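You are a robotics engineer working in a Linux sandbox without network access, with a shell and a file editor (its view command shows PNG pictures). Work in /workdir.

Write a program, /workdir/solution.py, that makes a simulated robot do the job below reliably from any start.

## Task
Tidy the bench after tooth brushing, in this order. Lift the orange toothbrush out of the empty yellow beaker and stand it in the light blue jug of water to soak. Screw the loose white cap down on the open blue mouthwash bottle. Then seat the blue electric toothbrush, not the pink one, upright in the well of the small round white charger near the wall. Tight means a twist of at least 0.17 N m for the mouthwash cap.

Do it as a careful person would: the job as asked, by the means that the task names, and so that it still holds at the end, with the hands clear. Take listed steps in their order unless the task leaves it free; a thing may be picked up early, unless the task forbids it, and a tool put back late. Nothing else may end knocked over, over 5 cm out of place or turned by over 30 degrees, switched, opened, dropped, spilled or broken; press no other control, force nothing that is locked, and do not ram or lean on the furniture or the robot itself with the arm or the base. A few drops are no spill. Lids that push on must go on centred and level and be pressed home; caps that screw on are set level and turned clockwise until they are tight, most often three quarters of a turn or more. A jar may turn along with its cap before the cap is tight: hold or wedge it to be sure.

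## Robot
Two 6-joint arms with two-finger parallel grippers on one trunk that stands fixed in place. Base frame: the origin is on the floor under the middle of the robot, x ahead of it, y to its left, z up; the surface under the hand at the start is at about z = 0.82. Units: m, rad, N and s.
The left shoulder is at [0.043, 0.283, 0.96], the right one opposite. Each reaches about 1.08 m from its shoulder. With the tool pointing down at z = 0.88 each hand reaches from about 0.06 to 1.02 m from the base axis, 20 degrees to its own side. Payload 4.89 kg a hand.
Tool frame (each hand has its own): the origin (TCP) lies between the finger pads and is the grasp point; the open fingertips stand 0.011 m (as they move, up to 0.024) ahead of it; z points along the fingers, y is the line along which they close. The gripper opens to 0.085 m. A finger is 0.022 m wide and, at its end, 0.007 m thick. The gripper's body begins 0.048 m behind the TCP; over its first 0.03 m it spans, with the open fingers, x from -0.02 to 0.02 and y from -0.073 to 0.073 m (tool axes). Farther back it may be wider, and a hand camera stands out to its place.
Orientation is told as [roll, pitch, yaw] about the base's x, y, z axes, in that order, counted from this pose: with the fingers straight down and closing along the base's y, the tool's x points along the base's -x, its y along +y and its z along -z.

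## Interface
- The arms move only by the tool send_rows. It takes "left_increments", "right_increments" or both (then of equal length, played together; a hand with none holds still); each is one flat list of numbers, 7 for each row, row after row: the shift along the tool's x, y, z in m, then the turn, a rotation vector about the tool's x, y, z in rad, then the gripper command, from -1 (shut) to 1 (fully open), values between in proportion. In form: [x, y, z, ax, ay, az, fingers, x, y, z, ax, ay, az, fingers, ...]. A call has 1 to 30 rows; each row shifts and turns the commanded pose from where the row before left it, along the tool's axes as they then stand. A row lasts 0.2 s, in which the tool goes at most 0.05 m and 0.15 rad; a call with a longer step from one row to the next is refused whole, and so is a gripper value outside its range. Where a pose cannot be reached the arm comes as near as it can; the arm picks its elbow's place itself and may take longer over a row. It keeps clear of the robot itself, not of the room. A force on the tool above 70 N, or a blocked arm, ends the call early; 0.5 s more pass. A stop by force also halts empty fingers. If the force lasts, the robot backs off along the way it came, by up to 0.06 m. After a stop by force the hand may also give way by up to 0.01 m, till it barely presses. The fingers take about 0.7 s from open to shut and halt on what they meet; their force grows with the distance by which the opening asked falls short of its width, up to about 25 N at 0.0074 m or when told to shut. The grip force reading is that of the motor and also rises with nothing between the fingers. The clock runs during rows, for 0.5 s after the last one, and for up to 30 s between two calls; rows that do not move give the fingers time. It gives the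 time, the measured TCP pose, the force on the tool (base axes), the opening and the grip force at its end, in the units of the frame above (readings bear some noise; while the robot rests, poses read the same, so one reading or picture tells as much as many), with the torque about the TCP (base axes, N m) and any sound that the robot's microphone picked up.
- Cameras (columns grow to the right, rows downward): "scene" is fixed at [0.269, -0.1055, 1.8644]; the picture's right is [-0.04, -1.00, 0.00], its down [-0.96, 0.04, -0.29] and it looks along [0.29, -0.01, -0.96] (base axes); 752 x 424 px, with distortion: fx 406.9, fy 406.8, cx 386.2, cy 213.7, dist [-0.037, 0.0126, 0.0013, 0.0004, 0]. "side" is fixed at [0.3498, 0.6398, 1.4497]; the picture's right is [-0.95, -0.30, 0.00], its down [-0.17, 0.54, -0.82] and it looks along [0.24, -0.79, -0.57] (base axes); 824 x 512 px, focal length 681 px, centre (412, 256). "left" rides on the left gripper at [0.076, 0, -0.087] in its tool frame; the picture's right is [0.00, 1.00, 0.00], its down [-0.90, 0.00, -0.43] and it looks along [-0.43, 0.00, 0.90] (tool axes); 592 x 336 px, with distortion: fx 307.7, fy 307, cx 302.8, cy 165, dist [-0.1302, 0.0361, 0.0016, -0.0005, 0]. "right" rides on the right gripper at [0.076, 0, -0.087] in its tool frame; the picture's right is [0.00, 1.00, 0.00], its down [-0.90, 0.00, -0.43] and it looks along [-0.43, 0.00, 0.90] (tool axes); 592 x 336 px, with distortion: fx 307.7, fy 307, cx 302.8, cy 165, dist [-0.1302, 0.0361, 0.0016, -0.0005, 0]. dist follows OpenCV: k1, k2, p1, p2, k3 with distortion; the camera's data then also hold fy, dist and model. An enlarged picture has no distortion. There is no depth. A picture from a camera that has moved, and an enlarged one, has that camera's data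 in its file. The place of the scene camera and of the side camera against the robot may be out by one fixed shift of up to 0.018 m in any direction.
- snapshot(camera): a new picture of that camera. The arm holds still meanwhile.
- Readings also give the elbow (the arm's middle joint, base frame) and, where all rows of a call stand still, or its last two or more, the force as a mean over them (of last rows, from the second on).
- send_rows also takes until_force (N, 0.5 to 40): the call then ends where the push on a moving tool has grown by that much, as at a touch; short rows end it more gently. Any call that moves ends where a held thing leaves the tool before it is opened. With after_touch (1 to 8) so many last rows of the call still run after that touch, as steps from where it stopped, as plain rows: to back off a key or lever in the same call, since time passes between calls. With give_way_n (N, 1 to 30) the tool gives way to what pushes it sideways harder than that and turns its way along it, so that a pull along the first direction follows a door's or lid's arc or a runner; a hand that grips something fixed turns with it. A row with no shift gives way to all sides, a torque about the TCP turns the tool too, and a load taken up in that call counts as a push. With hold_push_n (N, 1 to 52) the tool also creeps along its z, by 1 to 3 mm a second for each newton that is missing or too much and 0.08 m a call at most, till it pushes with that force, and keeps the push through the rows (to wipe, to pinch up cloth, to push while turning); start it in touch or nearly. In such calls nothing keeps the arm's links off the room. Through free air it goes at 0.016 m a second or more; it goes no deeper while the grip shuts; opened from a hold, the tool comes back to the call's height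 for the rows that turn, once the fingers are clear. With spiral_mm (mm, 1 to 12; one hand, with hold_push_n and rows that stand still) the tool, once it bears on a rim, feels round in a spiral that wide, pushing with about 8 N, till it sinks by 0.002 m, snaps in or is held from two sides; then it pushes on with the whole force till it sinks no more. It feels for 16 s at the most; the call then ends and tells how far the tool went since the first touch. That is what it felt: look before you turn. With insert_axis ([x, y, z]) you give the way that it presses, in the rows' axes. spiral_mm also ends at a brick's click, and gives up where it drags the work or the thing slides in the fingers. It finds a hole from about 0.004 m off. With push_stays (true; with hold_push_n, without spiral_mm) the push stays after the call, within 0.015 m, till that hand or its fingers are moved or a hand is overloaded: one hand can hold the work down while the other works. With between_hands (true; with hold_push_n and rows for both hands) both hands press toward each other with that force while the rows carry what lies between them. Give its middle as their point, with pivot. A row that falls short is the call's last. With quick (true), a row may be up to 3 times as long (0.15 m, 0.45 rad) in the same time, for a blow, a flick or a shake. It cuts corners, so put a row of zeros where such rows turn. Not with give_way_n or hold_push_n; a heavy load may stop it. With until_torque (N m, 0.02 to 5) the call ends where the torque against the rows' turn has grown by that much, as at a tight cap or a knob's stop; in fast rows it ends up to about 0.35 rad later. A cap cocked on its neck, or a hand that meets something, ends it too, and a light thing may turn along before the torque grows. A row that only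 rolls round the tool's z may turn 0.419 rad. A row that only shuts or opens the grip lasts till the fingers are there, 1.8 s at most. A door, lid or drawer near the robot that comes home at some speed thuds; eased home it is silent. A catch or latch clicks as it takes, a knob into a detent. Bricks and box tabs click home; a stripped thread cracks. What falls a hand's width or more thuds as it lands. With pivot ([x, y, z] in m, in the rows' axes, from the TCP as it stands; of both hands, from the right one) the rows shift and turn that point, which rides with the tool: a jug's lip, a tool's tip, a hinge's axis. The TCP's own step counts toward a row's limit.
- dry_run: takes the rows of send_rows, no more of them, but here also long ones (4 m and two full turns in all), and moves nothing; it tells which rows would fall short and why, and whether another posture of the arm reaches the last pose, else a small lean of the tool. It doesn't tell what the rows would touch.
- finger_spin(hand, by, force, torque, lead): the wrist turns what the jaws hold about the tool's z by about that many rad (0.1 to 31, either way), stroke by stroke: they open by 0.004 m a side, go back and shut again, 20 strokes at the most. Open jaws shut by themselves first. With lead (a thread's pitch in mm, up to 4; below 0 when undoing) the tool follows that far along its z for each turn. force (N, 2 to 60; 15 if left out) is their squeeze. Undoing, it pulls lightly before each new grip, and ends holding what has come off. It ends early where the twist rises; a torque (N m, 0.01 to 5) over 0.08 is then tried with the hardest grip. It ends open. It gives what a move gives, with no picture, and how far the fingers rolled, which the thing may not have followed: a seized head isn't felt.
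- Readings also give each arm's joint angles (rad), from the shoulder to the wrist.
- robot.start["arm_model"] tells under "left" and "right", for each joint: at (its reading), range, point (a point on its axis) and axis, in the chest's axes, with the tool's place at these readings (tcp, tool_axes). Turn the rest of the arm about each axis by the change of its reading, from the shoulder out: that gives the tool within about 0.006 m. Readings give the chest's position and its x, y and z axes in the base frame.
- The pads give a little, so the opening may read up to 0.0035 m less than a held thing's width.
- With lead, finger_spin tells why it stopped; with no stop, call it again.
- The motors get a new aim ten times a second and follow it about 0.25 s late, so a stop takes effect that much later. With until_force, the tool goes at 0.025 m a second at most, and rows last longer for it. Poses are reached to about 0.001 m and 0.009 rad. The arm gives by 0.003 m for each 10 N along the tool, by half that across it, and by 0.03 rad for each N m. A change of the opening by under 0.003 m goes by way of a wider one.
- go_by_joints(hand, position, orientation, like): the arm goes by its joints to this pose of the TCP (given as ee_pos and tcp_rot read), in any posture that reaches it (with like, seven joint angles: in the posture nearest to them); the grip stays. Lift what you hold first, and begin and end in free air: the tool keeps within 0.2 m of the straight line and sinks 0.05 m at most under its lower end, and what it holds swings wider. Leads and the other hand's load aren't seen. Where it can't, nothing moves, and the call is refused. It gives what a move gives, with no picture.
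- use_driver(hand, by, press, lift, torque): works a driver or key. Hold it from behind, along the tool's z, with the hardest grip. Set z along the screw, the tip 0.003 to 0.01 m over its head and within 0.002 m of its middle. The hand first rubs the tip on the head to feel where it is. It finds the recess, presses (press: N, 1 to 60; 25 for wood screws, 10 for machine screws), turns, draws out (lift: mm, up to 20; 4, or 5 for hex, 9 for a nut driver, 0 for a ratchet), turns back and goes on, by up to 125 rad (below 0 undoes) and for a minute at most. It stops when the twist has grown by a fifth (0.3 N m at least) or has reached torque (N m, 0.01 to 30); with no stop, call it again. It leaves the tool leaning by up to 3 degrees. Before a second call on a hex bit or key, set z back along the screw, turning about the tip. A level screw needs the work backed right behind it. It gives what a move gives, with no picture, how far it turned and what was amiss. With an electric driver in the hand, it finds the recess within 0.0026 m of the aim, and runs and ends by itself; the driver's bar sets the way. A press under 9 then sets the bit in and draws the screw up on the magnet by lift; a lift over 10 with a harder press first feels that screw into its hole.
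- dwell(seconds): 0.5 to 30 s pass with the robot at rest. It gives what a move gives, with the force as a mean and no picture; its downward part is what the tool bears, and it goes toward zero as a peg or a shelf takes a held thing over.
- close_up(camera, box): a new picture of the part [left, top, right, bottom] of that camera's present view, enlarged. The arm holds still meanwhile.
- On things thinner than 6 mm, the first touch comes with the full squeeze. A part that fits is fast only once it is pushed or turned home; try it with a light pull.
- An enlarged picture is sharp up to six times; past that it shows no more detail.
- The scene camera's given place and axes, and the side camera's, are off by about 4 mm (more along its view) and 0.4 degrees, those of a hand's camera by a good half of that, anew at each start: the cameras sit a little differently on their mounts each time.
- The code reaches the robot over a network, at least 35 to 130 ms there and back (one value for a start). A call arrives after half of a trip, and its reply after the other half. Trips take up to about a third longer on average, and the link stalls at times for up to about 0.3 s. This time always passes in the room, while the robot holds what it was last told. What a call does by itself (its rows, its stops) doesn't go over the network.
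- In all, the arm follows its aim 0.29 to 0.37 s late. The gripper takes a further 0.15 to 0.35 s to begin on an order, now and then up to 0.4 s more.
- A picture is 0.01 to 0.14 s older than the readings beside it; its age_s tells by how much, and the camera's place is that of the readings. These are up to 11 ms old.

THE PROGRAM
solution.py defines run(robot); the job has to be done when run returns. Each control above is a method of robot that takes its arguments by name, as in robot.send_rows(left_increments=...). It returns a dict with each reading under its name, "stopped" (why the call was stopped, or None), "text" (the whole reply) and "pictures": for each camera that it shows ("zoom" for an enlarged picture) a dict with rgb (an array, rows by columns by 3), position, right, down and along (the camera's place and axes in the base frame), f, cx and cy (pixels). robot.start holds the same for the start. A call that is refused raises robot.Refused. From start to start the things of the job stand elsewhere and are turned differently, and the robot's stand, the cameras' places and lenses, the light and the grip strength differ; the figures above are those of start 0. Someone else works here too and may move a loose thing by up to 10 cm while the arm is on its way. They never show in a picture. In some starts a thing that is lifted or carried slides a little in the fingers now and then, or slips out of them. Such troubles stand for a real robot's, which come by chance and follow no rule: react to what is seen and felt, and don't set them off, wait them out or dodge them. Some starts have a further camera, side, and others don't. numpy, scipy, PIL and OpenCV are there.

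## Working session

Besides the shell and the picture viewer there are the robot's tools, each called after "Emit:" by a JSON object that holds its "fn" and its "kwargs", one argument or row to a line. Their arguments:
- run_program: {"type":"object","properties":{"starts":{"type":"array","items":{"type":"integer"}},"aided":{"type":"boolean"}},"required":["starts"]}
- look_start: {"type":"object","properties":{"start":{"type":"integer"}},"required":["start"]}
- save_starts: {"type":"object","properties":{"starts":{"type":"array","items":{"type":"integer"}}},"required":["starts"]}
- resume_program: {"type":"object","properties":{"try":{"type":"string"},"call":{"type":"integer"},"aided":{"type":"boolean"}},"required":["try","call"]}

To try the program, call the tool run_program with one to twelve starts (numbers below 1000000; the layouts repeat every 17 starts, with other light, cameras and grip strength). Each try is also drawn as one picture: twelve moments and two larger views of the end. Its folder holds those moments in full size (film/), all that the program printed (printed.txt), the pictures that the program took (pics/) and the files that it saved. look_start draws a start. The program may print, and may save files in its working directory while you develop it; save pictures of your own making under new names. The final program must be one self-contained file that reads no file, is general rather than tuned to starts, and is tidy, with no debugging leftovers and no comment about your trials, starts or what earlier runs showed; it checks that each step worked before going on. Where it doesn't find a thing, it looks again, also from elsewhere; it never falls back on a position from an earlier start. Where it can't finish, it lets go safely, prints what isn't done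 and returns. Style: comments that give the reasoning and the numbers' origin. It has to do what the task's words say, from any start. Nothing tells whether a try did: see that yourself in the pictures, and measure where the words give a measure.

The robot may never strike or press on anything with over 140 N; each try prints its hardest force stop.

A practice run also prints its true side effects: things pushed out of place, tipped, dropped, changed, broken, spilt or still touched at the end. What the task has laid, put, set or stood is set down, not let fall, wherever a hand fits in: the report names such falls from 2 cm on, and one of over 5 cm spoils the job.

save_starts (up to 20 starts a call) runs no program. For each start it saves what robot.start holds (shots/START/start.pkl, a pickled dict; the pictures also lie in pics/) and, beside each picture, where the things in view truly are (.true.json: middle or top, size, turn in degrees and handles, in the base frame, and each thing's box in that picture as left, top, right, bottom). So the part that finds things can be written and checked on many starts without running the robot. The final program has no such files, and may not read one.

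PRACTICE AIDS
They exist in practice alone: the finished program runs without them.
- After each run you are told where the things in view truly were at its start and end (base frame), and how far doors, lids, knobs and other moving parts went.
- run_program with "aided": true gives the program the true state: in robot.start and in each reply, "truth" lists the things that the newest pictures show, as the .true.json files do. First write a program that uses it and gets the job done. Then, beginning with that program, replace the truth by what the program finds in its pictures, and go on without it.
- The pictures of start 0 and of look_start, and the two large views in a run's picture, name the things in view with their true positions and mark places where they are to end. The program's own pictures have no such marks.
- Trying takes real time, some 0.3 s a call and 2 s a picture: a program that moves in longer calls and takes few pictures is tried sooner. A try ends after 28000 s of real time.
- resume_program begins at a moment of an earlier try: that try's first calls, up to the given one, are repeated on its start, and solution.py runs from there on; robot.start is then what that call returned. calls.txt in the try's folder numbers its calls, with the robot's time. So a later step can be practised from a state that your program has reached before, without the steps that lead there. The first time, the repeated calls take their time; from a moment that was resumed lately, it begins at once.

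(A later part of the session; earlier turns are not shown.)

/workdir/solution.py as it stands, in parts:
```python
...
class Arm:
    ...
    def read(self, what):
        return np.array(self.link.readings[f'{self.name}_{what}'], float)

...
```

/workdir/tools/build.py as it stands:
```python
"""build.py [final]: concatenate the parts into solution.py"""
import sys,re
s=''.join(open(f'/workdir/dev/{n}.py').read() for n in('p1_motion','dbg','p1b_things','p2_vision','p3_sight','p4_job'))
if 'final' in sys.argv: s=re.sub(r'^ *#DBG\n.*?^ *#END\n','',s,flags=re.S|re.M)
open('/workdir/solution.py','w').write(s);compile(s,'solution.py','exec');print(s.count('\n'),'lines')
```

```bash
cd /workdir && cat dev/p2_vision.py
```

```text
# ---------------------------------------------------------------------------
# Pictures. Only the hand cameras are used: they go where the view is clear,
# and the robot can measure their mounting error itself.
# ---------------------------------------------------------------------------
def blur(image, sigma):
    return cv2.GaussianBlur(image, (0, 0), sigma)


class View:
    """One picture without its distortion, and where it was taken from."""

    def __init__(self, picture, arm, robot_balls):
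        self.arm = arm
        self.stated = (np.array(picture['position'], float),
                       np.column_stack([picture['right'], picture['down'], picture['along']]))
        # The stated centre counts from the picture's corner, OpenCV's from the first pixel's middle.
        self.lens = np.array([[picture['f'], 0, picture['cx'] - 0.5],
                              [0, picture.get('fy', picture['f']), picture['cy'] - 0.5], [0, 0, 1]])
        self.rgb = np.asarray(picture['rgb'], np.float32)[..., :3]
        if picture.get('dist') is not None:
            self.rgb = cv2.undistort(self.rgb, self.lens, np.array(picture['dist'], float))
        self.grey = np.log(self.rgb.mean(2) + 8)         # in logs, edges look alike in any light
        self.clear = np.ones_like(self.grey)             # 0 where the robot hides the room
        self.clear[:2], self.clear[-2:], self.clear[:, :2], self.clear[:, -2:] = 0, 0, 0, 0
        for ball, depth in zip(robot_balls, self.local(robot_balls[:, :3])[:, 2]):
            if depth > ball[3] + 0.01:
                centre = self.pixels(ball[:3]).clip(-9999, 9999).astype(int)
                cv2.circle(self.clear, tuple(centre.tolist()), int(self.lens[0, 0] * (ball[3] + 0.003) / depth), 0, -1)

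    def shows(self, colour):
        """How well each pixel matches a colour, from 0 to 1, once the bench is made grey."""
        hue, saturation, _ = cv2.split(cv2.cvtColor(blur(self.rgb, 0.7) / self.arm.tint, cv2.COLOR_RGB2HSV))
        if colour is None:
            return ((0.22 - saturation) / 0.1).clip(0, 1)
        off = np.abs((hue - colour.hue + 180) % 360 - 180)
        return ((colour.spread - off) / 4 + 0.5).clip(0, 1) * ((saturation - colour.vivid) / 0.12 + 0.5).clip(0, 1)

    def frame(self, mount=None):
        (position, axes), mount = self.stated, self.arm.mount if mount is None else mount
        return position + axes @ mount[:3], axes @ Rotation.from_rotvec(mount[3:]).as_matrix()

    @property
    def position(self):
        return self.frame()[0]

    def local(self, points):
        position, axes = self.frame()
        return (np.asarray(points) - position) @ axes

    def pixels(self, points):
        seen = self.local(points) @ self.lens.T
        return seen[..., :2] / np.maximum(seen[..., 2:], 1e-6)

    def rays(self, pixels, mount=None):
        pixels = np.asarray(pixels, float)
        flat = np.concatenate([pixels, np.ones_like(pixels[..., :1])], -1)
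        return flat @ np.linalg.inv(self.lens).T @ self.frame(mount)[1].T

    def at_height(self, pixels, height, mount=None):
        position, rays = self.frame(mount)[0], self.rays(pixels, mount)
        return position + rays * ((height - position[2]) / rays[..., 2])[..., None]

    def on(self, grid, image):
        """The image as it lies on a plane in the room."""
        position, axes = self.frame()
        warp = self.lens @ axes.T @ np.column_stack([grid.across, grid.down, grid.corner - position])
        return cv2.warpPerspective(image, warp, grid.size, flags=cv2.INTER_LINEAR | cv2.WARP_INVERSE_MAP)


class Grid:
    """A raster of square cells on a plane; by default level, columns along x and rows along y."""

    def __init__(self, middle, extent, cell, across=(1, 0, 0), down=(0, 1, 0)):
        self.cell, self.across, self.down = cell, cell * np.array(across, float), cell * np.array(down, float)
        self.size = tuple(2 * int(round(e / cell)) + 1 for e in np.broadcast_to(extent, 2))
        self.corner = np.asarray(middle, float) - self.size[0] // 2 * self.across - self.size[1] // 2 * self.down

    def point(self, row, column):
        return self.corner + np.multiply.outer(row, self.down) + np.multiply.outer(column, self.across)


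def peak(score):
    """Row and column of the highest score, to a fraction of a cell, and that score."""
    index = np.array(np.unravel_index(np.argmax(score), score.shape))
    best, fine = float(score[tuple(index)]), index.astype(float)
    for axis, step in enumerate(np.eye(2, dtype=int)):
        if 0 < index[axis] < score.shape[axis] - 1:
            before, after = score[tuple(index - step)], score[tuple(index + step)]
            fine[axis] += (after - before) / (2 * (2 * best - before - after) + 1e-12)
    return (*fine, best)


def calibrate(views):
    """The camera's shift and turn off its stated place, from the bench's marbling.

    The stated place is some 2 mm and 0.25 degrees off. Views with the hand turned
    different ways then disagree on where a patch of bench lies; the true mount is
    the one that makes them agree.
    """
    grid, half, slack = Grid([0.5, np.mean([v.position[1] for v in views]), BENCH], (0.25, 0.45), 0.001), 20, 10
    plans = []
    for view in views:
        grey, clear = view.on(grid, view.grey), view.on(grid, view.clear)
        marbling = blur(grey, 1.2) - blur(grey, 7)
        # Marbling is faint. Strong contrast belongs to things, which stand off the plane.
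        spoilt = ((np.abs(marbling) > 0.12) | (clear < 1)).astype(np.uint8)
        plans.append((marbling, cv2.dilate(spoilt, np.ones((2 * half + 5,) * 2, np.uint8))))
    matches, edge = [], half + slack
    for (a, (first, spoilt_a)), (b, (second, spoilt_b)) in itertools.combinations(zip(views, plans), 2):
        spots = []
        for r, c in itertools.product(range(edge, grid.size[1] - edge, 30), range(edge, grid.size[0] - edge, 30)):
            if not (spoilt_a[r, c] or spoilt_b[r, c]):
                row, column, score = peak(cv2.matchTemplate(second[r - edge:r + edge, c - edge:c + edge],
                                                            first[r - half:r + half, c - half:c + half],
                                                            cv2.TM_CCOEFF_NORMED))
                if score > 0.6:
                    spots.append([grid.point(r, c), grid.point(r + row - slack, c + column - slack)])
        if spots:
            matches.append((a, a.pixels(np.array(spots)[:, 0]), b, b.pixels(np.array(spots)[:, 1])))
    spread = np.array([0.0025] * 3 + [deg(0.25)] * 3)

    def misfit(unknown):
        gaps = [a.at_height(in_a, BENCH, unknown * spread) - b.at_height(in_b, BENCH, unknown * spread)
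                for a, in_a, b, in_b in matches]
        return np.concatenate([*(gap[:, :2].ravel() / 0.002 for gap in gaps), unknown])
    fit = least_squares(misfit, np.zeros(6), loss='soft_l1', f_scale=0.5)
    #DBG
    print('   calibrate', sum(len(m[1]) for m in matches), (fit.x * spread * 1000).round(1), np.median(np.abs(fit.fun)).round(2))
    #END
    return fit.x * spread


def stereo(a, b):
    """Heights of what view a shows, from a view b taken level beside it.

    Laid flat on the bench, the two pictures differ only where something stands
    off it: by base * h / (H - h) along the line between the cameras, H being their
    height. Returns the grid and a height for each cell, NaN where there is no match.
    """
    base, above, cell = apart(a.position, b.position), a.position[2] - BENCH, 0.0018
    along = heading(bearing(b.position - a.position))
    # Search from the floor up to 0.31 m above the bench.
    least, most = (int(base * h / (above - h) / cell) for h in (-BENCH - 0.1, 0.31))
    grid = Grid(a.at_height(a.lens[:2, 2], BENCH) - along * most * cell / 2, (0.55 + most * cell / 2, 0.45), cell,
                along, np.cross(UP, along))
    plans, clear = [], [view.on(grid, view.clear) >= 1 for view in (a, b)]
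    for seed, view in enumerate((a, b)):
        logs = np.log(view.rgb + 8)
        plan = view.on(grid, logs - np.median(logs[view.clear > 0], 0)) * 90 + 170
        noise = np.random.default_rng(seed).integers(0, 255, plan.shape)    # hidden parts must match nothing
        plans.append(np.where(clear[seed][..., None], plan, noise).clip(0, 255).astype(np.uint8))
    matcher = cv2.StereoSGBM_create(least, (most - least) // 16 * 16 + 16, 5, P1=150, P2=1200, disp12MaxDiff=1,
                                    preFilterCap=31, uniquenessRatio=15, speckleWindowSize=40, speckleRange=2)
    shift = matcher.compute(*plans) / 16
    rows, columns = np.indices(shift.shape)
    sound = (shift >= least) & clear[0] & clear[1][rows, (columns - shift).astype(int).clip(0, grid.size[0] - 1)]
    return grid, np.where(sound, BENCH + above * shift * cell / (base + shift * cell), np.nan).astype(np.float32)


def surface_points(row):
    """Points on whatever stands on the bench, from a row of views.

    One pair alone makes stray points. A point is kept where two pairs or more
    agree on it, and more agree than see through it to something lower.
    """
    pairs = [(a.position, *stereo(a, b)) for a, b in [*zip(row, row[1:]), *zip(row[1:], row)]]
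    points = []
    for eye, grid, heights in pairs:
        rows, columns = np.nonzero(heights > BENCH + 0.012)
        points.append(eye + (grid.point(rows, columns) - eye) * ((eye[2] - heights[rows, columns]) / (eye[2] - BENCH))[:, None])
    points = np.vstack(points)
    points = points[np.unique((points / 0.003).astype(int) @ [1, 2000, 4000000], return_index=True)[1]]
    agree, doubt = np.zeros((2, len(points)))
    for eye, grid, heights in pairs:
        flat = eye + (points - eye) * ((eye[2] - BENCH) / (eye[2] - points[:, 2:]))
        cells = [(flat - grid.corner) @ step / grid.cell ** 2 for step in (grid.down, grid.across)]
        highest = cv2.dilate(np.nan_to_num(heights, nan=-1), np.ones((3, 3), np.uint8))
        here, near = (ndimage.map_coordinates(image, cells, order=0, cval=np.nan) for image in (heights, highest))
        agree += np.fmin(np.abs(here - points[:, 2]), np.abs(near - points[:, 2])) < 0.007
        doubt += np.isfinite(here) & (near < points[:, 2] - 0.012)
    return np.vstack(clusters(points[(agree >= 3) & (agree > doubt)], 0.006, 30))


def bench_tint(views):
    """The bench's colour in this camera and light. It fills the brighter part of a survey picture."""
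    pixels = np.vstack([view.rgb[view.clear > 0][::7] for view in views])
    return np.median(pixels[pixels.sum(1) > np.percentile(pixels.sum(1), 60)], 0)


def overlay(views, grid, images):
    """The mean of the images as laid on a plane: what is on that plane comes out sharp.

    Where only one of many views sees a cell, the mean there is toned down.
    """
    seen = sum(view.on(grid, view.clear) for view in views)
    total = sum(view.on(grid, image * view.clear) for view, image in zip(views, images))
    return total / np.maximum(seen, min(len(views), 3))


def share_of(views, colour, spot):
    """How much of what lies within 0.01 m of the spot has the colour."""
    return overlay(views, Grid(spot, 0.01, 0.002), [view.shows(colour) for view in views]).mean()


def bare_places(views):
    """Places 0.03 m apart, within easy reach, with nothing but bench for 0.035 m around; the map misses flat things."""
    grid, likeness = Grid([0.56, 0, BENCH], (0.21, 0.51), 0.005), []
    for view in views:
        # The arms' shadows darken the bench by up to a third, but leave its hue.
        logs = np.log((blur(view.rgb, 1.5) + 1) / view.arm.tint)
        likeness.append(np.float32((np.abs(logs.mean(2)) < 0.5) & (np.ptp(logs, axis=2) < 0.15)))
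    bare = ndimage.minimum_filter(overlay(views, grid, likeness), 15, mode='constant') > 0.7
    return grid.point(*6 * np.argwhere(bare[::6, ::6]).T)


def face(view, disc):
    """An image in which the disc is lighter than what surrounds it."""
    return view.shows(disc.colour) if disc.shade == 'colour' else view.grey * (1 if disc.shade == 'light' else -1)


def find_discs(views, disc, middle, extent):
    """The places within `extent` of `middle` where the disc fits, the best first.

    The score is the share of its outline along which the picture's slope points to
    the centre, so it does not depend on the light; the colour inside weighs it.
    """
    cells = 8                                           # to the radius
    grid = Grid([*middle[:2], disc.height], np.add(extent, disc.radius), disc.radius / cells)
    colours, slopes, seen = [view.shows(disc.colour) for view in views], 0, 0
    for view, colour in zip(views, colours):
        pixel = np.linalg.norm(view.position - [*middle[:2], disc.height]) / view.lens[0, 0]
        image = blur(face(view, disc), max(0.4, grid.cell / pixel / 3))
        slope = np.array(np.gradient(blur(view.on(grid, image), 0.8)))
        # Where a white thing should be, anything coloured is just in the way.
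        weight = cv2.erode(view.on(grid, view.clear * (1 if disc.colour else colour)), np.ones((3, 3), np.uint8))
        slopes, seen = slopes + weight * slope / np.sqrt(np.sum(slope ** 2, 0) + 0.015 ** 2), seen + weight
    slopes /= np.maximum(seen, min(len(views), 3))
    offsets = np.mgrid[-cells - 2:cells + 3, -cells - 2:cells + 3].astype(np.float32)
    radii = np.hypot(*offsets) + 1e-6
    ring = np.exp(-(radii - cells) ** 2)
    score = -sum(cv2.filter2D(slope, -1, ring * offset / radii / ring.sum(), borderType=cv2.BORDER_CONSTANT)
                 for slope, offset in zip(slopes, offsets))
    score *= (2 * blur(overlay(views, grid, colours), cells / 2)).clip(0, 1)
    spots = []
    while len(spots) < 12 and score.max() > 0.3:
        row, column, best = peak(score)
        spots.append(grid.point(row, column))
        cv2.circle(score, (int(column), int(row)), 2 * cells, 0, -1)
        #DBG
        SCORES[tuple(spots[-1])] = round(best, 2)
        #END
    return spots


def edges(view, image, starts, ends):
    """Where the image falls most steeply on each line from start to end; hidden lines are left out."""
    shares = np.linspace(0, 1, 61)
    pixels = view.pixels(starts[:, None] + (ends - starts)[:, None] * shares[:, None])
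    profile, clear = (ndimage.map_coordinates(i, pixels[..., ::-1].transpose(2, 0, 1), order=1) for i in (image, view.clear))
    fall = -ndimage.gaussian_filter1d(profile, 2, axis=1, order=1, mode='nearest')
    # The middle of the steepest stretch is steadier than its one steepest step.
    nearby = np.abs(np.arange(len(shares)) - fall.argmax(1)[:, None]) <= 6
    weight = (fall - 0.6 * fall.max(1, keepdims=True)).clip(0) * nearby + 1e-12
    share = weight @ shares / weight.sum(1)
    return (starts + (ends - starts) * share[:, None])[(clear.min(1) > 0.99) & (fall.max(1) > 0.002)]


def fit_disc(view, disc, spot):
    """The disc's centre from its edge in an enlarged picture; None unless that edge is a true circle."""
    spokes = turn(UP, np.linspace(0, 2 * np.pi, 90, endpoint=False)) @ [disc.radius, 0, 0]
    rim = edges(view, blur(face(view, disc), 1), spot + 0.8 * spokes, spot + 1.2 * spokes)[:, :2]
    if len(rim) < 33:
        return None
    fit = least_squares(lambda c: (np.linalg.norm(rim - c[:2], axis=1) - c[2]) / disc.radius,
                        [*spot[:2], disc.radius], loss='cauchy', f_scale=0.015)
    #DBG
    print('     fit', disc.name, fit.x, 'on', np.sum(np.abs(fit.fun) < 0.025), 'of', len(rim))
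    #END
    if np.sum(np.abs(fit.fun) < 0.025) < 33 or abs(fit.x[2] / disc.radius - 1) > 0.12:
        return None
    return np.array([*fit.x[:2], spot[2]])


def find_cap(views, points):
    """The top of the cap whichever way up it lies, if there is a lump that is low, small and white."""
    high = points[:, 2] > BENCH + 0.04
    low = points[~high]
    # The cap gives some 1300 points, and they spread 0.007 m beyond its edge.
    for lump in clusters(low[KDTree(points[high, :2]).query(low[:, :2])[0] > 0.008], 0.006, 850):
        middle, top = np.median(lump, 0), np.percentile(lump[:, 2], 90)
        if np.percentile(np.hypot(*(lump - middle)[:, :2].T), 90) < CAP.radius + 0.011 and share_of(views, None, middle) > 0.9:
            return [np.array([*middle[:2], min(CAP.height, ON_SIDE, key=lambda height: abs(height + 0.003 - top))])]
    return []


def rib_heading(view, spot):
    """The way that the ribs run on a cap that lies on its side, or None if none show."""
    plan = blur(view.on(Grid(spot, 0.007, 0.0002), view.grey), 1)
    down, across = np.gradient(plan)
    # Squared as complex numbers, the slopes on both flanks of a rib add up.
    squares = (across + 1j * down) ** 2
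    #DBG
    print('     ribs', np.degrees(np.angle(-squares.sum()) / 2).round(1), abs(squares.sum()) / np.abs(squares).sum())
    #END
    return np.angle(-squares.sum()) / 2 if abs(squares.sum()) > 0.6 * np.abs(squares).sum() else None


def crossing(views, points):
    """Where the lines of sight to the points meet, and by how much they miss it."""
    aside = [np.eye(3) - np.outer(*[unit(point - view.position)] * 2) for view, point in zip(views, points)]
    spot = np.linalg.solve(sum(aside), sum(a @ point for a, point in zip(aside, points)))
    return spot, max(np.linalg.norm(a @ (spot - point)) for a, point in zip(aside, points))


class Line(NamedTuple):
    """Where a brush is: its foot, and the direction from its top to its foot."""
    foot: np.ndarray
    axis: np.ndarray

    def at(self, along):
        return self.foot - np.multiply.outer(along, self.axis)

    def balls(self, rod):
        return beads(*self.at([rod.radius, rod.length - rod.radius]), rod.radius, 0.012)

    def seen_from(self, pose):
        """The same line in the frame of a tool at that pose."""
        return Line((self.foot - pose[:3]) @ tool_axes(pose), self.axis @ tool_axes(pose))

    def placed(self, pose):
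        """The way back: from the tool's frame to the base's."""
        return Line(pose[:3] + tool_axes(pose) @ self.foot, tool_axes(pose) @ self.axis)


def find_rod(views, rod, middle, extent, cell, shun=()):
    """Roughly where the brush is, either way round, or None; it is not sought within the posts to `shun`.

    The cells that have its colour in nearly all views make up its body.
    """
    images = [np.dstack([view.shows(rod.colour) * view.clear, view.clear]) for view in views]
    points = []
    for height in np.arange(BENCH, BENCH + 0.21, cell):
        grid = Grid([*middle[:2], height], extent, cell)
        coloured, seen = cv2.split(sum(view.on(grid, image) for view, image in zip(views, images)))
        points.append(grid.point(*np.nonzero(coloured > 0.72 * np.maximum(seen, 3))))
    points = np.vstack(points)
    if len(points) and shun:
        points = points[gap_to_posts(dots(points), shun) > 0.01]
    # A white patch or key parts the colour; cells of 0.012 m bridge such gaps.
    for own in clusters(points, 0.012, 30)[:5]:
        centre = own.mean(0)
        axes = np.linalg.svd(own - centre, full_matrices=False)[2]
        along, aside = (own - centre) @ axes[0], (own - centre) @ axes[2]
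        ends = np.percentile(along, [0.2, 99.8])
        #DBG
        print('   rod',rod.name,len(own),(centre+np.outer(ends,axes[0])).round(4).tolist(),'len',np.ptp(ends).round(3),'std',((own-centre)@axes.T).std(0).round(4),'skew',ends.sum().round(3))
        #END
        if 0.035 < np.ptp(ends) < 0.26 and aside.std() < 0.6 * rod.radius + 0.002:
            return Line(centre + (np.mean(ends) + np.mean(rod.coloured)) * axes[0], axes[0])
    return None


def mid_plane(view, colour, radius, a, b, reach):
    """The normal of the plane from the camera through the middle of a coloured rod, or None.

    The rod is sought within `reach` of the line from a to b. Both its edges are
    blurred alike, so its middle is truer than either.
    """
    cell, across = 0.0005, unit(np.cross(b - a, a - view.position))
    grid = Grid((a + b) / 2, (reach + 3 * radius, np.linalg.norm(b - a) / 2), cell, across, unit(b - a))
    shares, sigma = np.linspace(0, 1, 40), 0.8 * radius / cell
    rows = np.round(shares * (grid.size[1] - 1)).astype(int)
    clear = ndimage.minimum_filter1d(view.on(grid, view.clear)[rows], int(2.8 * radius / cell), axis=1)
    # Closing along the rod mends the notch that a white key or patch cuts into its colour.
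    plan = ndimage.grey_closing(view.on(grid, view.shows(colour.paled)), (int(0.025 / cell), 1))[rows]
    # 1 on the middle of a band as wide as the rod, 0 on a wide patch of the colour.
    ridge = -ndimage.gaussian_filter1d(plan, sigma, order=2) * sigma ** 2 / 0.46
    columns = grid.size[0] // 2 + np.arange(-int(reach / cell), int(reach / cell) + 1)
    lines = columns[:, None, None] * (1 - shares) + columns[:, None] * shares
    total = ndimage.map_coordinates(ridge.clip(0) * clear, np.broadcast_arrays(np.arange(len(rows)), lines), order=1).sum(-1)
    best = np.unravel_index(np.argmax(total), total.shape)
    #DBG
    print('     mid_plane', np.round([(best[0] - len(columns) // 2) * .5, (best[1] - len(columns) // 2) * .5, total.max() / 40, clear[:, grid.size[0] // 2].mean()], 2))
    #END
    if total.max() < 0.15 * len(rows) or min(best) == 0 or max(best) == len(columns) - 1:
        return None
    # That ridge is broad; the colour's centroid in each row is sharper.
    own = plan * (np.abs(np.arange(grid.size[0]) - lines[best][:, None]) < 1.4 * radius / cell)
    middles = own @ np.arange(grid.size[0]) / (own.sum(1) + 1e-9)
    sound = (own.sum(1) > 0.5 * radius / cell) * clear[np.arange(len(rows)), lines[best].astype(int)]
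    ends = least_squares(lambda e: sound * (e[0] * (1 - shares) + e[1] * shares - middles), columns[list(best)], loss='cauchy').x
    return unit(np.cross(*(grid.point(rows[[0, -1]], ends) - view.position)))


def slide_rod(views, rod, line, widest=1.0):
    """The line slid along itself till the width of the colour beside it matches the brush's; and how well.

    With a small `widest` only the colour's ends count, which look the same from all sides.
    """
    cell, gain = 0.001, 0
    stations, middle = np.arange(-0.02, rod.length + 0.02, cell), line.at(rod.length / 2)
    widths = np.interp(stations, *zip(*rod.widths), left=0, right=0)
    for view in views:
        # Seen aslant, each cross-section is an ellipse that spills over the stations beside it.
        sights = line.at(stations) - view.position
        slant = np.abs(sights @ line.axis) / np.linalg.norm(np.cross(sights, line.axis), axis=1) + 1e-6
        model = np.sqrt((widths ** 2 - (2 * (stations[:, None] - stations) / slant) ** 2).clip(0, widest ** 2)).max(1)
        across = np.cross(line.axis, unit(line.at(np.mean(rod.coloured)) - view.position))
        grid = Grid(middle, (rod.length / 2 + 0.1, 1.6 * rod.radius), cell, -line.axis, unit(across))
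        width = (cell * np.sum(view.on(grid, view.shows(rod.colour.paled)) > 0.5, 0)).clip(max=model.max())
        weight = view.on(grid, view.clear).min(0) * (across @ across)    # a view square on tells most
        gain = gain + 2 * np.correlate(weight * width, model) - np.correlate(weight, model ** 2)
    return line._replace(foot=line.at(cell * (np.argmax(gain) - len(gain) // 2))), gain.max()


def fit_rod(views, rod, line, reach):
    """Where the planes through the brush from several cameras meet; None if they do not."""
    ends, eyes = line.at(rod.coloured), np.array([view.position for view in views])
    normals = [mid_plane(view, rod.colour, rod.radius, *ends, reach) for view in views]
    if any(normal is None for normal in normals):
        return None
    normals, aside = np.array(normals), np.linalg.svd(line.axis[None])[2][1:]
    misses = np.sum(normals * eyes, 1)[:, None] - normals @ ends.T
    shifts, _, rank, _ = np.linalg.lstsq(normals @ aside.T, misses, rcond=0.2)
    ends, miss = ends + shifts.T @ aside, np.abs(normals @ aside.T @ shifts - misses).max()
    #DBG
    print('     fit_rod rank', rank, 'of', len(normals), 'miss', round(miss * 1000, 1))
    #END
    if rank < 2 or miss > 0.002:
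        return None
    axis = unit(ends[0] - ends[1])
    return Line(ends[0] + rod.coloured[0] * axis, axis)


def locate_rod(views, rod, middle, shun):
    """Where the brush is, from three views of the place; None if they do not agree."""
    line = find_rod(views, rod, middle, 0.16, 0.003, shun)
    line = line and fit_rod(views, rod, line, 0.025)
    if line is None:
        return None
    ways = [line, Line(line.at(sum(rod.coloured)), -line.axis)]
    # A brush that stands up at all stands on its foot; one that lies may point either way.
    line, _ = max((slide_rod(views, rod, way) for way in ways if way.axis[2] < 0.7), key=lambda fit: fit[1])
    return fit_rod(views, rod, line, 0.008)
```

```bash
cd /workdir && python3 tools/build.py && cat dev/x8.py >> solution.py
```

```text
2022 lines
```

Emit:
{"fn": "run_program", "kwargs": {
  "starts": [35,38],
  "aided": true
}}

```text
start 35: the program ran to its end; ended at 724 s after 530 calls; force stops 0; side effects: none; picture: runs/025_start35/film.png
truly, at the start (base frame, m): toothbrush middle [0.45, -0.122, 0.918], turned -90.0 degrees; mouthwash bottle middle [0.337, 0.166, 0.874], turned -31.0 degrees; electric toothbrush middle [0.72, 0.15, 0.941], turned -90.0 degrees; toothbrush charger well top [0.841, 0.112, 0.834], turned -84.0 degrees; mouthwash cap middle [0.605, 0.17, 0.982], turned -90.0 degrees; mouthwash bottle middle [0.605, 0.17, 0.904], turned -90.0 degrees; hand soap pump middle [0.604, 0.05, 0.975], slid to -0.0 (shut 0.0, open 0.012); toothbrush key middle [0.703, 0.15, 0.92], slid to -0.0 (shut 0.0, open 0.003); nail polish cap middle [0.6, -0.1, 0.858], turned -90.0 degrees; beaker middle [0.45, -0.12, 0.865], turned -90.0 degrees; wax pot middle [0.64, -0.272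, 0.864], turned -110.0 degrees; nail polish bottle middle [0.6, -0.1, 0.837], turned -90.0 degrees; toothbrush key middle [0.703, 0.085, 0.92], slid to -0.0 (shut 0.0, open 0.003); hand soap bottle middle [0.615, 0.05, 0.886], turned -90.0 degrees; gel nail tip middle [0.69, -0.083, 0.849], turned -90.0 degrees; electric toothbrush middle [0.72, 0.085, 0.941], turned -90.0 degrees
truly, at the end (base frame, m): toothbrush middle [0.36, -0.479, 0.909], turned -122.0 degrees; mouthwash bottle middle [0.337, 0.166, 0.874], turned -31.0 degrees; electric toothbrush middle [0.841, 0.113, 0.955], turned -54.0 degrees; toothbrush charger well top [0.841, 0.112, 0.834], turned -84.0 degrees; water jug middle [0.355, -0.471, 0.895], turned 101.0 degrees; lipstick cap middle [0.59, -0.47, 0.871], turned -90.0 degrees; towel tongs middle [0.572, -0.655, 0.828], turned -90.0 degrees; folded glasses middle [0.6, 0.52, 0.841], turned -85.0 degrees; lipstick middle [0.59, -0.47, 0.853], turned -90.0 degrees
truly, parts that move: hand soap pump slides from 0 (shut) to 12 (open) mm: -0 at the start, -0 to -0 on the way, -0 at the end; toothbrush key slides from 0 (shut) to 3 (open) mm: -0 at the start, -0 to -0 on the way, -0 at the end; wax warmer dial turns from 0 (shut) to 180 (open) degrees: 0 at the start, 0 to 0 on the way, 0 at the end; nail lamp key slides from 0 (shut) to 3 (open) mm: -0 at the start, -0 to -0 on the way, -0 at the end; steamer nozzle turns from 0 (shut) to 45 (open) degrees: -0 at the start, -0 to -0 on the way, -0 at the end; makeup mirror head turns from 0 (shut) to 35 (open) degrees: -0 at the start, -0 to -0 on the way, -0 at the end; straightener arm turns from -9 (shut) to 0 (open) degrees: -9 at the start, -9 to -9 on the way, -9 at the end; face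 wash flip lid turns from 0 (shut) to 150 (open) degrees: -0 at the start, -0 to -0 on the way, -0 at the end
FAKED jug [0.0307 0.032  0.    ]
DONE soak_brush 245.6 60
FAKED bottle [0.0313 0.0037 0.    ]
Trouble in screwing the cap down on the mouthwash bottle: the bottle has been moved.
DONE cap_bottle 540.5 110
FAKED charger [-0.0191  0.0155  0.    ]
DONE dock_brush 709.0 125
The bench is tidy.

start 38: the program ran to its end; ended at 748 s after 509 calls; force stops 0; side effects: none; picture: runs/025_start38/film.png
truly, at the start (base frame, m): toothbrush middle [0.5, -0.122, 0.918], turned -90.0 degrees; mouthwash bottle middle [0.511, 0.353, 0.874], turned -131.0 degrees; electric toothbrush middle [0.77, 0.15, 0.941], turned -90.0 degrees; toothbrush charger well top [0.859, 0.125, 0.834], turned -67.0 degrees; mouthwash cap middle [0.655, 0.17, 0.982], turned -90.0 degrees; mouthwash bottle middle [0.655, 0.17, 0.904], turned -90.0 degrees; hand soap pump middle [0.654, 0.05, 0.975], slid to -0.0 (shut 0.0, open 0.012); toothbrush key middle [0.753, 0.15, 0.92], slid to -0.0 (shut 0.0, open 0.003); beaker middle [0.5, -0.12, 0.865], turned -90.0 degrees; nail polish cap middle [0.65, -0.1, 0.858], turned -90.0 degrees; folded glasses middle [0.65, 0.52, 0.841], turned -85.0 degrees; toothbrush key middle [0.753, 0.085, 0.92], slid to -0.0 (shut 0.0, open 0.003); nail polish bottle middle [0.65, -0.1, 0.837], turned -90.0 degrees; comb middle [0.765, 0.41, 0.822], turned -82.0 degrees; hand soap bottle middle [0.665, 0.05, 0.886], turned -90.0 degrees; wax pot middle [0.69, -0.272, 0.864], turned -110.0 degrees
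truly, at the end (base frame, m): toothbrush middle [0.417, -0.44, 0.908], turned -127.0 degrees; mouthwash bottle middle [0.512, 0.353, 0.874], turned -132.0 degrees; electric toothbrush middle [0.86, 0.127, 0.955], turned -50.0 degrees; toothbrush charger well top [0.859, 0.125, 0.834], turned -67.0 degrees; water jug middle [0.422, -0.459, 0.895], turned -55.0 degrees; mouthwash cap middle [0.512, 0.353, 0.923], turned 7.0 degrees
truly, parts that move: hand soap pump slides from 0 (shut) to 12 (open) mm: -0 at the start, -0 to -0 on the way, -0 at the end; toothbrush key slides from 0 (shut) to 3 (open) mm: -0 at the start, -0 to -0 on the way, -0 at the end; hand cream flip lid turns from 0 (shut) to 150 (open) degrees: -0 at the start, -0 to -0 on the way, -0 at the end; sun cream flip lid turns from 0 (shut) to 150 (open) degrees: -0 at the start, -0 to -0 on the way, -0 at the end; nail lamp key slides from 0 (shut) to 3 (open) mm: -0 at the start, -0 to -0 on the way, -0 at the end; makeup mirror head turns from 0 (shut) to 35 (open) degrees: -0 at the start, -0 to -0 on the way, -0 at the end; straightener arm turns from -9 (shut) to 0 (open) degrees: -9 at the start, -9 to -9 on the way, -9 at the end; steamer nozzle turns from 0 (shut) to 45 (open) degrees: -0 at the start, -0 to -0 on the way, -0 at the end
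FAKED jug [ 0.0186 -0.0109  0.    ]
DONE soak_brush 252.0 57
FAKED cap [-0.0008 -0.0217  0.    ]
DONE cap_bottle 434.5 68
FAKED electric toothbrush [0.0127 0.0457 0.    ]
Trouble in seating the electric toothbrush in its charger: the electric toothbrush has been moved.
DONE dock_brush 733.5 130
The bench is tidy.
```

```bash
cd /workdir && python3 tools/build.py final && cat dev/dbg.py | head -60; python3 -m pyflakes solution.py 2>&1 | head; awk 'length>120{c++} END{print c" lines >120"}' solution.py; awk 'length>130{print FILENAME": "FNR": "length}' solution.py; grep -n -i -E "truth|dbg|WATCH|SCORES|LOG\b|print\(" solution.py
```

```text
1875 lines
#DBG
import pickle, time
LOG=[];SCORES={};TRUTH={}
def dump():
    pickle.dump(LOG,open('log.pkl','wb'))
def note_truth(reply):
    for t in reply.get('truth') or []:
        n,size=t['name'],t.get('size',[0])
        if n=='mouthwash cap' and max(size)>.034 or n=='mouthwash bottle' and max(size)>.13: continue
        if n=='electric toothbrush':
            if 'pink' not in TRUTH and round(t['centre'][1]*1000)%10==5: TRUTH['pink']=t
            if 'pink' in TRUTH and np.linalg.norm(np.subtract(t['centre'],TRUTH['pink']['centre']))<.01: continue
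        TRUTH[n]=t
def truth(n):
    t=TRUTH.get({'jug':'jug','bottle':'mouthwash bottle','cap':'mouthwash cap','charger':'toothbrush charger well','orange toothbrush':'toothbrush'}.get(n,n))
    return t and (t.get('centre',t.get('top')),t.get('yaw'),t.get('tilt'))
WATCH={}
def watch(link):
    for arm,w in WATCH.items():
        t=truth(w[0])
        if t and arm.asked==0 and link.readings.get('truth') is not None:
            p=arm.to_tool(t[0])
            if w[1] is None: w[1]=p
            if np.linalg.norm(p-w[1])>.004:
                print('  SLID',w[0],((p-w[1])*1000).round(1),'t',link.readings['t'],'w',arm.width,t); w[1]=p
np.set_printoptions(precision=4,suppress=True,linewidth=160)
#END
python3.13: No module named pyflakes
15 lines >120
533:    def travel_to_best(self, poses, scores, narrow=NARROW):
536:            left = np.array(scores, float)
676:        self.grey = np.log(self.rgb.mean(2) + 8)         # in logs, edges look alike in any light
799:        logs = np.log(view.rgb + 8)
861:        logs = np.log((blur(view.rgb, 1.5) + 1) / view.arm.tint)
1183:        `wish` scores the lines of sight: 1 outweighs a narrow place, or a view that is half hidden.
1196:        scores = wish(sights) - 2 * hidden.mean(1) + 20 * gaps.clip(max=0.03) - 1.5 * (ranges[:, 0] - distance)
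1197:        scores -= 0.03 * np.abs(wrap(poses[:, 3] - arm.pose[3])) + 0.1 * np.linalg.norm(poses[:, :3] - arm.pose[:3], axis=1)
1199:        arm.travel_to_best(poses, scores, narrow=0.012)
1567:            scores = gaps.clip(max=0.025) * (1 + 0.5 * facing - 0.1 * np.abs(wrap(poses[:, 3] - arm.pose[3])))
1568:            scores[gaps <= 0] = -np.inf
1569:            above, best = raised(poses, depth + HOVER), np.argmax(scores)
1572:                arm.travel_to_best(above, scores)
1724:        scores = np.where(gaps > NARROW, gaps - 0.001 * np.abs(wrap(HEADINGS - arm.pose[3])), -np.inf)
1725:        yaw = HEADINGS[arm.travel_to_best(raised(top_grips(place), 0.03), scores)]
1852:        print(f'{what}: {trouble}.')
1875:    print('Not done: ' + '; '.join(undone) + '.' if undone else 'The bench is tidy.')
```

```bash
cd /workdir && cat /tmp/k.sh; (timeout 560 bash /tmp/k.sh 2>&1 | tail -40 | cut -c1-200)
```

```text
cd /workdir; (python3 tools/kin.py $1 0 1 2 3 4 5 6 7 > /tmp/a.txt 2>&1 &  python3 tools/kin.py $1 8 9 10 11 12 13 14 16 > /tmp/b.txt 2>&1; wait); cat /tmp/a.txt /tmp/b.txt | while read n rest; do echo "$n $rest |$(grep ' plan ' out/kin$n.txt | tail -1 | cut -c9-) $(grep -o 'time .*' out/kin$n.txt) $(grep '  grip' out/kin$n.txt | tail -3 | sed 's/  *grip//' | tr '\n' ' ')"; done
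0 soak ok 7s min 0.013 noroute 0 | cap_ ok 33s min 0.019 noroute 0 | dock ok 5s min 0.021 noroute 0 t 272.8 calls 138 | left [0.   0.05] [-15.  58. -45.  58.] bound 0.010 strokes 0.012 picks 0.021 gap
1 soak ok 8s min 0.013 noroute 0 | cap_ ok 5s min 0.023 noroute 0 | dock ok 10s min 0.024 noroute 0 t 275.2 calls 132 | left [0. 0.] [ 75. -70.  75. -70.] bound 0.018 strokes 0.021 picks 0.021 gap 0.0
2 soak ok 6s min 0.013 noroute 0 | cap_ ok 4s min 0.023 noroute 0 | dock ok 9s min 0.019 noroute 0 t 279.1 calls 137 | left [-0.075 -0.075] [120. -70. 120. -70.] bound 0.018 strokes 0.021 picks 0.021 
3 soak ok 7s min 0.013 noroute 0 | cap_ ok 4s min 0.023 noroute 0 | dock ok 6s min 0.024 noroute 0 t 281.3 calls 139 | left [0. 0.] [ 60. -70.  60. -70.] bound 0.018 strokes 0.021 picks 0.021 gap 0.01
4 soak ok 7s min 0.013 noroute 0 | cap_ ok 10s min 0.016 noroute 0 | dock ok 7s min 0.012 noroute 0 t 286.2 calls 146 | left [-0.05  -0.025] [105. -70. 105. -70.] bound 0.018 strokes 0.020 picks 0.021
5 soak ok 7s min 0.013 noroute 0 | cap_ ok 17s min 0.023 noroute 0 | dock ok 8s min 0.013 noroute 0 t 293.5 calls 145 | left [-0.1 -0.1] [120. -70. 120. -70.] bound 0.018 strokes 0.021 picks 0.021 gap
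6 soak ok 7s min 0.013 noroute 0 | cap_ ok 6s min 0.022 noroute 0 | dock ok 6s min 0.009 noroute 0 t 289.3 calls 145 | left [ 0.   -0.05] [120. -70. 120. -70.] bound 0.018 strokes 0.021 picks 0.021 ga
7 soak ok 5s min 0.013 noroute 0 | cap_ ok 4s min 0.014 noroute 0 | dock ok 6s min 0.009 noroute 0 t 277.7 calls 141 | left [-0.025  0.   ] [120. -70. 120. -70.] bound 0.018 strokes 0.018 picks 0.021 
8 soak ok 7s min 0.013 noroute 0 | cap_ ok 5s min 0.023 noroute 0 | dock ok 7s min 0.024 noroute 0 t 277.6 calls 136 | left [0. 0.] [ 90. -70.  90. -70.] bound 0.018 strokes 0.021 picks 0.017 gap 0.01
9 soak ok 6s min 0.013 noroute 0 | cap_ ok 5s min 0.023 noroute 0 | dock ok 9s min 0.012 noroute 0 t 273.4 calls 134 | left [0. 0.] [105. -70. 105. -70.] bound 0.018 strokes 0.021 picks 0.021 gap 0.01
10 soak ok 8s min 0.013 noroute 0 | cap_ ok 7s min 0.018 noroute 0 | dock ok 10s min 0.018 noroute 0 t 273.3 calls 135 | right [0. 0.] [60. 58. 60. 58.] bound 0.018 strokes 0.016 picks 0.021 gap 0.016
11 soak ok 7s min 0.013 noroute 0 | cap_ ok 6s min 0.019 noroute 0 | dock ok 9s min 0.012 noroute 0 t 278.2 calls 138 | left [-0.1  0. ] [105. -70. 105. -70.] bound 0.018 strokes 0.021 picks 0.021 gap
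12 soak ok 7s min 0.013 noroute 0 | cap_ ok 6s min 0.014 noroute 0 | dock ok 9s min 0.024 noroute 0 t 273.1 calls 139 | left [ 0.075 -0.075] [ 60. -70.  60. -70.] bound 0.018 strokes 0.018 picks 0.021
13 soak ok 8s min 0.013 noroute 0 | cap_ ok 8s min 0.021 noroute 0 | dock ok 10s min 0.016 noroute 0 t 286.4 calls 140 | left [0. 0.] [-0. 58. -0. 58.] bound 0.016 strokes 0.016 picks 0.016 gap 0.016 
14 soak ok 6s min 0.013 noroute 0 | cap_ ok 6s min 0.017 noroute 0 | dock ok 7s min 0.012 noroute 0 t 268.5 calls 133 | left [ 0.   -0.05] [ 45. -70.  45. -70.] bound 0.018 strokes 0.020 picks 0.021 g
16 soak ok 6s min 0.013 noroute 0 | cap_ ok 7s min 0.014 noroute 0 | dock ok 9s min 0.015 noroute 0 t 288.7 calls 143 | left [ 0.   -0.05] [120. -70. 120. -70.] bound 0.018 strokes 0.018 picks 0.021 g
```

```bash
cd /workdir && cat > /tmp/unused.py <<'E'
import ast,re,collections
s=open('/workdir/solution.py').read(); t=ast.parse(s)
words=collections.Counter(re.findall(r'[A-Za-z_]\w*',re.sub(r'#.*','',s)))
for n in ast.walk(t):
    if isinstance(n,(ast.FunctionDef,ast.ClassDef)) and words[n.name]<2: print('unused def',n.name)
    if isinstance(n,(ast.Import,ast.ImportFrom)):
        for a in n.names:
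            if words[a.asname or a.name]<2: print('unused import',a.name)
    if isinstance(n,ast.FunctionDef):
        st={x.id for x in ast.walk(n) if isinstance(x,ast.Name) and isinstance(x.ctx,ast.Store)}|{a.arg for a in n.args.args}
        ld={x.id for x in ast.walk(n) if isinstance(x,ast.Name) and isinstance(x.ctx,ast.Load)}
        u=st-ld-{'_','self'}
        if u: print('unused local',n.name,u)
for n in t.body:
    if isinstance(n,ast.Assign):
        for x in ast.walk(n):
            if isinstance(x,ast.Name) and isinstance(x.ctx,ast.Store) and words[x.id]<2: print('unused const',x.id)
import builtins
defined={x.id for x in ast.walk(t) if isinstance(x,ast.Name) and isinstance(x.ctx,ast.Store)}|{n.name for n in ast.walk(t) if isinstance(n,(ast.FunctionDef,ast.ClassDef))}|{a.arg for n in ast.walk(t) if isinstance(n,ast.arguments) for a in n.args+[n.vararg,n.kwarg] if a}|{(a.asname or a.name) for n in ast.walk(t) if isinstance(n,(ast.Import,ast.ImportFrom)) for a in n.names}|{n.name for n in ast.walk(t) if isinstance(n,ast.ExceptHandler)}
print('undefined',{x.id for x in ast.walk(t) if isinstance(x,ast.Name)}-defined-set(dir(builtins)))
for i,l in enumerate(s.split('\n'),1):
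    if len(l)>120: print(i,len(l),l.strip()[:150])
E
python3 /tmp/unused.py; grep -n -B3 -A3 -P '^\s*$' solution.py | grep -c . ; python3 - <<'E'
import re
s=open('/workdir/solution.py').read()
for m in re.finditer(r'\n\n\n\n|\n\n\n    ',s): print('blank run at line',s[:m.start()].count('\n'))
E
```

```text
unused local find_discs {'best'}
unused local tighten {'z'}
undefined set()
302 122 level = np.dstack([cv2.distanceTransform(np.uint8(tops < z), cv2.DIST_L2, cv2.DIST_MASK_PRECISE) for z in layers])
303 130 self.distance = self.CELL * np.dstack([np.hypot(level[..., :int(z) + 1], z - layers[:int(z) + 1]).min(2) for z in layers])
639 124 MOUTH = Disc('bottle', 0.0105, BENCH + 0.108, 'dark', Colour(194, 10, 0.3), ((0.022, BENCH + 0.08), (0.015, BENCH + 0.112)))
651 122 widths=((0, 0.027), (0.11, 0.029), (0.148, 0.022), (0.158, 0), (0.217, 0), (0.222, 0.008), (0.243, 0.008)),
821 128 points.append(eye + (grid.point(rows, columns) - eye) * ((eye[2] - heights[rows, columns]) / (eye[2] - BENCH))[:, None])
907 125 profile, clear = (ndimage.map_coordinates(i, pixels[..., ::-1].transpose(2, 0, 1), order=1) for i in (image, view.clear))
936 127 if np.percentile(np.hypot(*(lump - middle)[:, :2].T), 90) < CAP.radius + 0.011 and share_of(views, None, middle) > 0.9:
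1019 125 total = ndimage.map_coordinates(ridge.clip(0) * clear, np.broadcast_arrays(np.arange(len(rows)), lines), order=1).sum(-1)
1027 129 ends = least_squares(lambda e: sound * (e[0] * (1 - shares) + e[1] * shares - middles), columns[list(best)], loss='cauchy').x
1197 124 scores -= 0.03 * np.abs(wrap(poses[:, 3] - arm.pose[3])) + 0.1 * np.linalg.norm(poses[:, :3] - arm.pose[:3], axis=1)
1639 123 gaps = np.minimum(*(turner.gaps(raised(poses, by), 0.04, ('bottle', 'cap', *skip), **options) for by in (0, 0.06)))
1681 121 picks = strokes if cap is None else holder.other.entry_gaps(top_grips(cap), 0.045, ('bottle', 'cap'),
1707 123 return grips[arm.travel_to_best(raised(grips, 0.06), np.where(gaps > 0.002, gaps.clip(max=0.03) - tolls, -np.inf))]
1711 121 self.take(arm, 'cap', CAP_WIDTHS, np.array([[*grip[:2], grip[2] - OVER_CAP - 0.006, CAP.radius]]), self.set_down)
1786 121 stopped = turner.send([[0, 0, 0, 0, 0, deg(7.5)]] * 2 * STROKE, hold_push_n=5, until_torque=TIGHT)['stopped']
1259
blank run at line 1762
```

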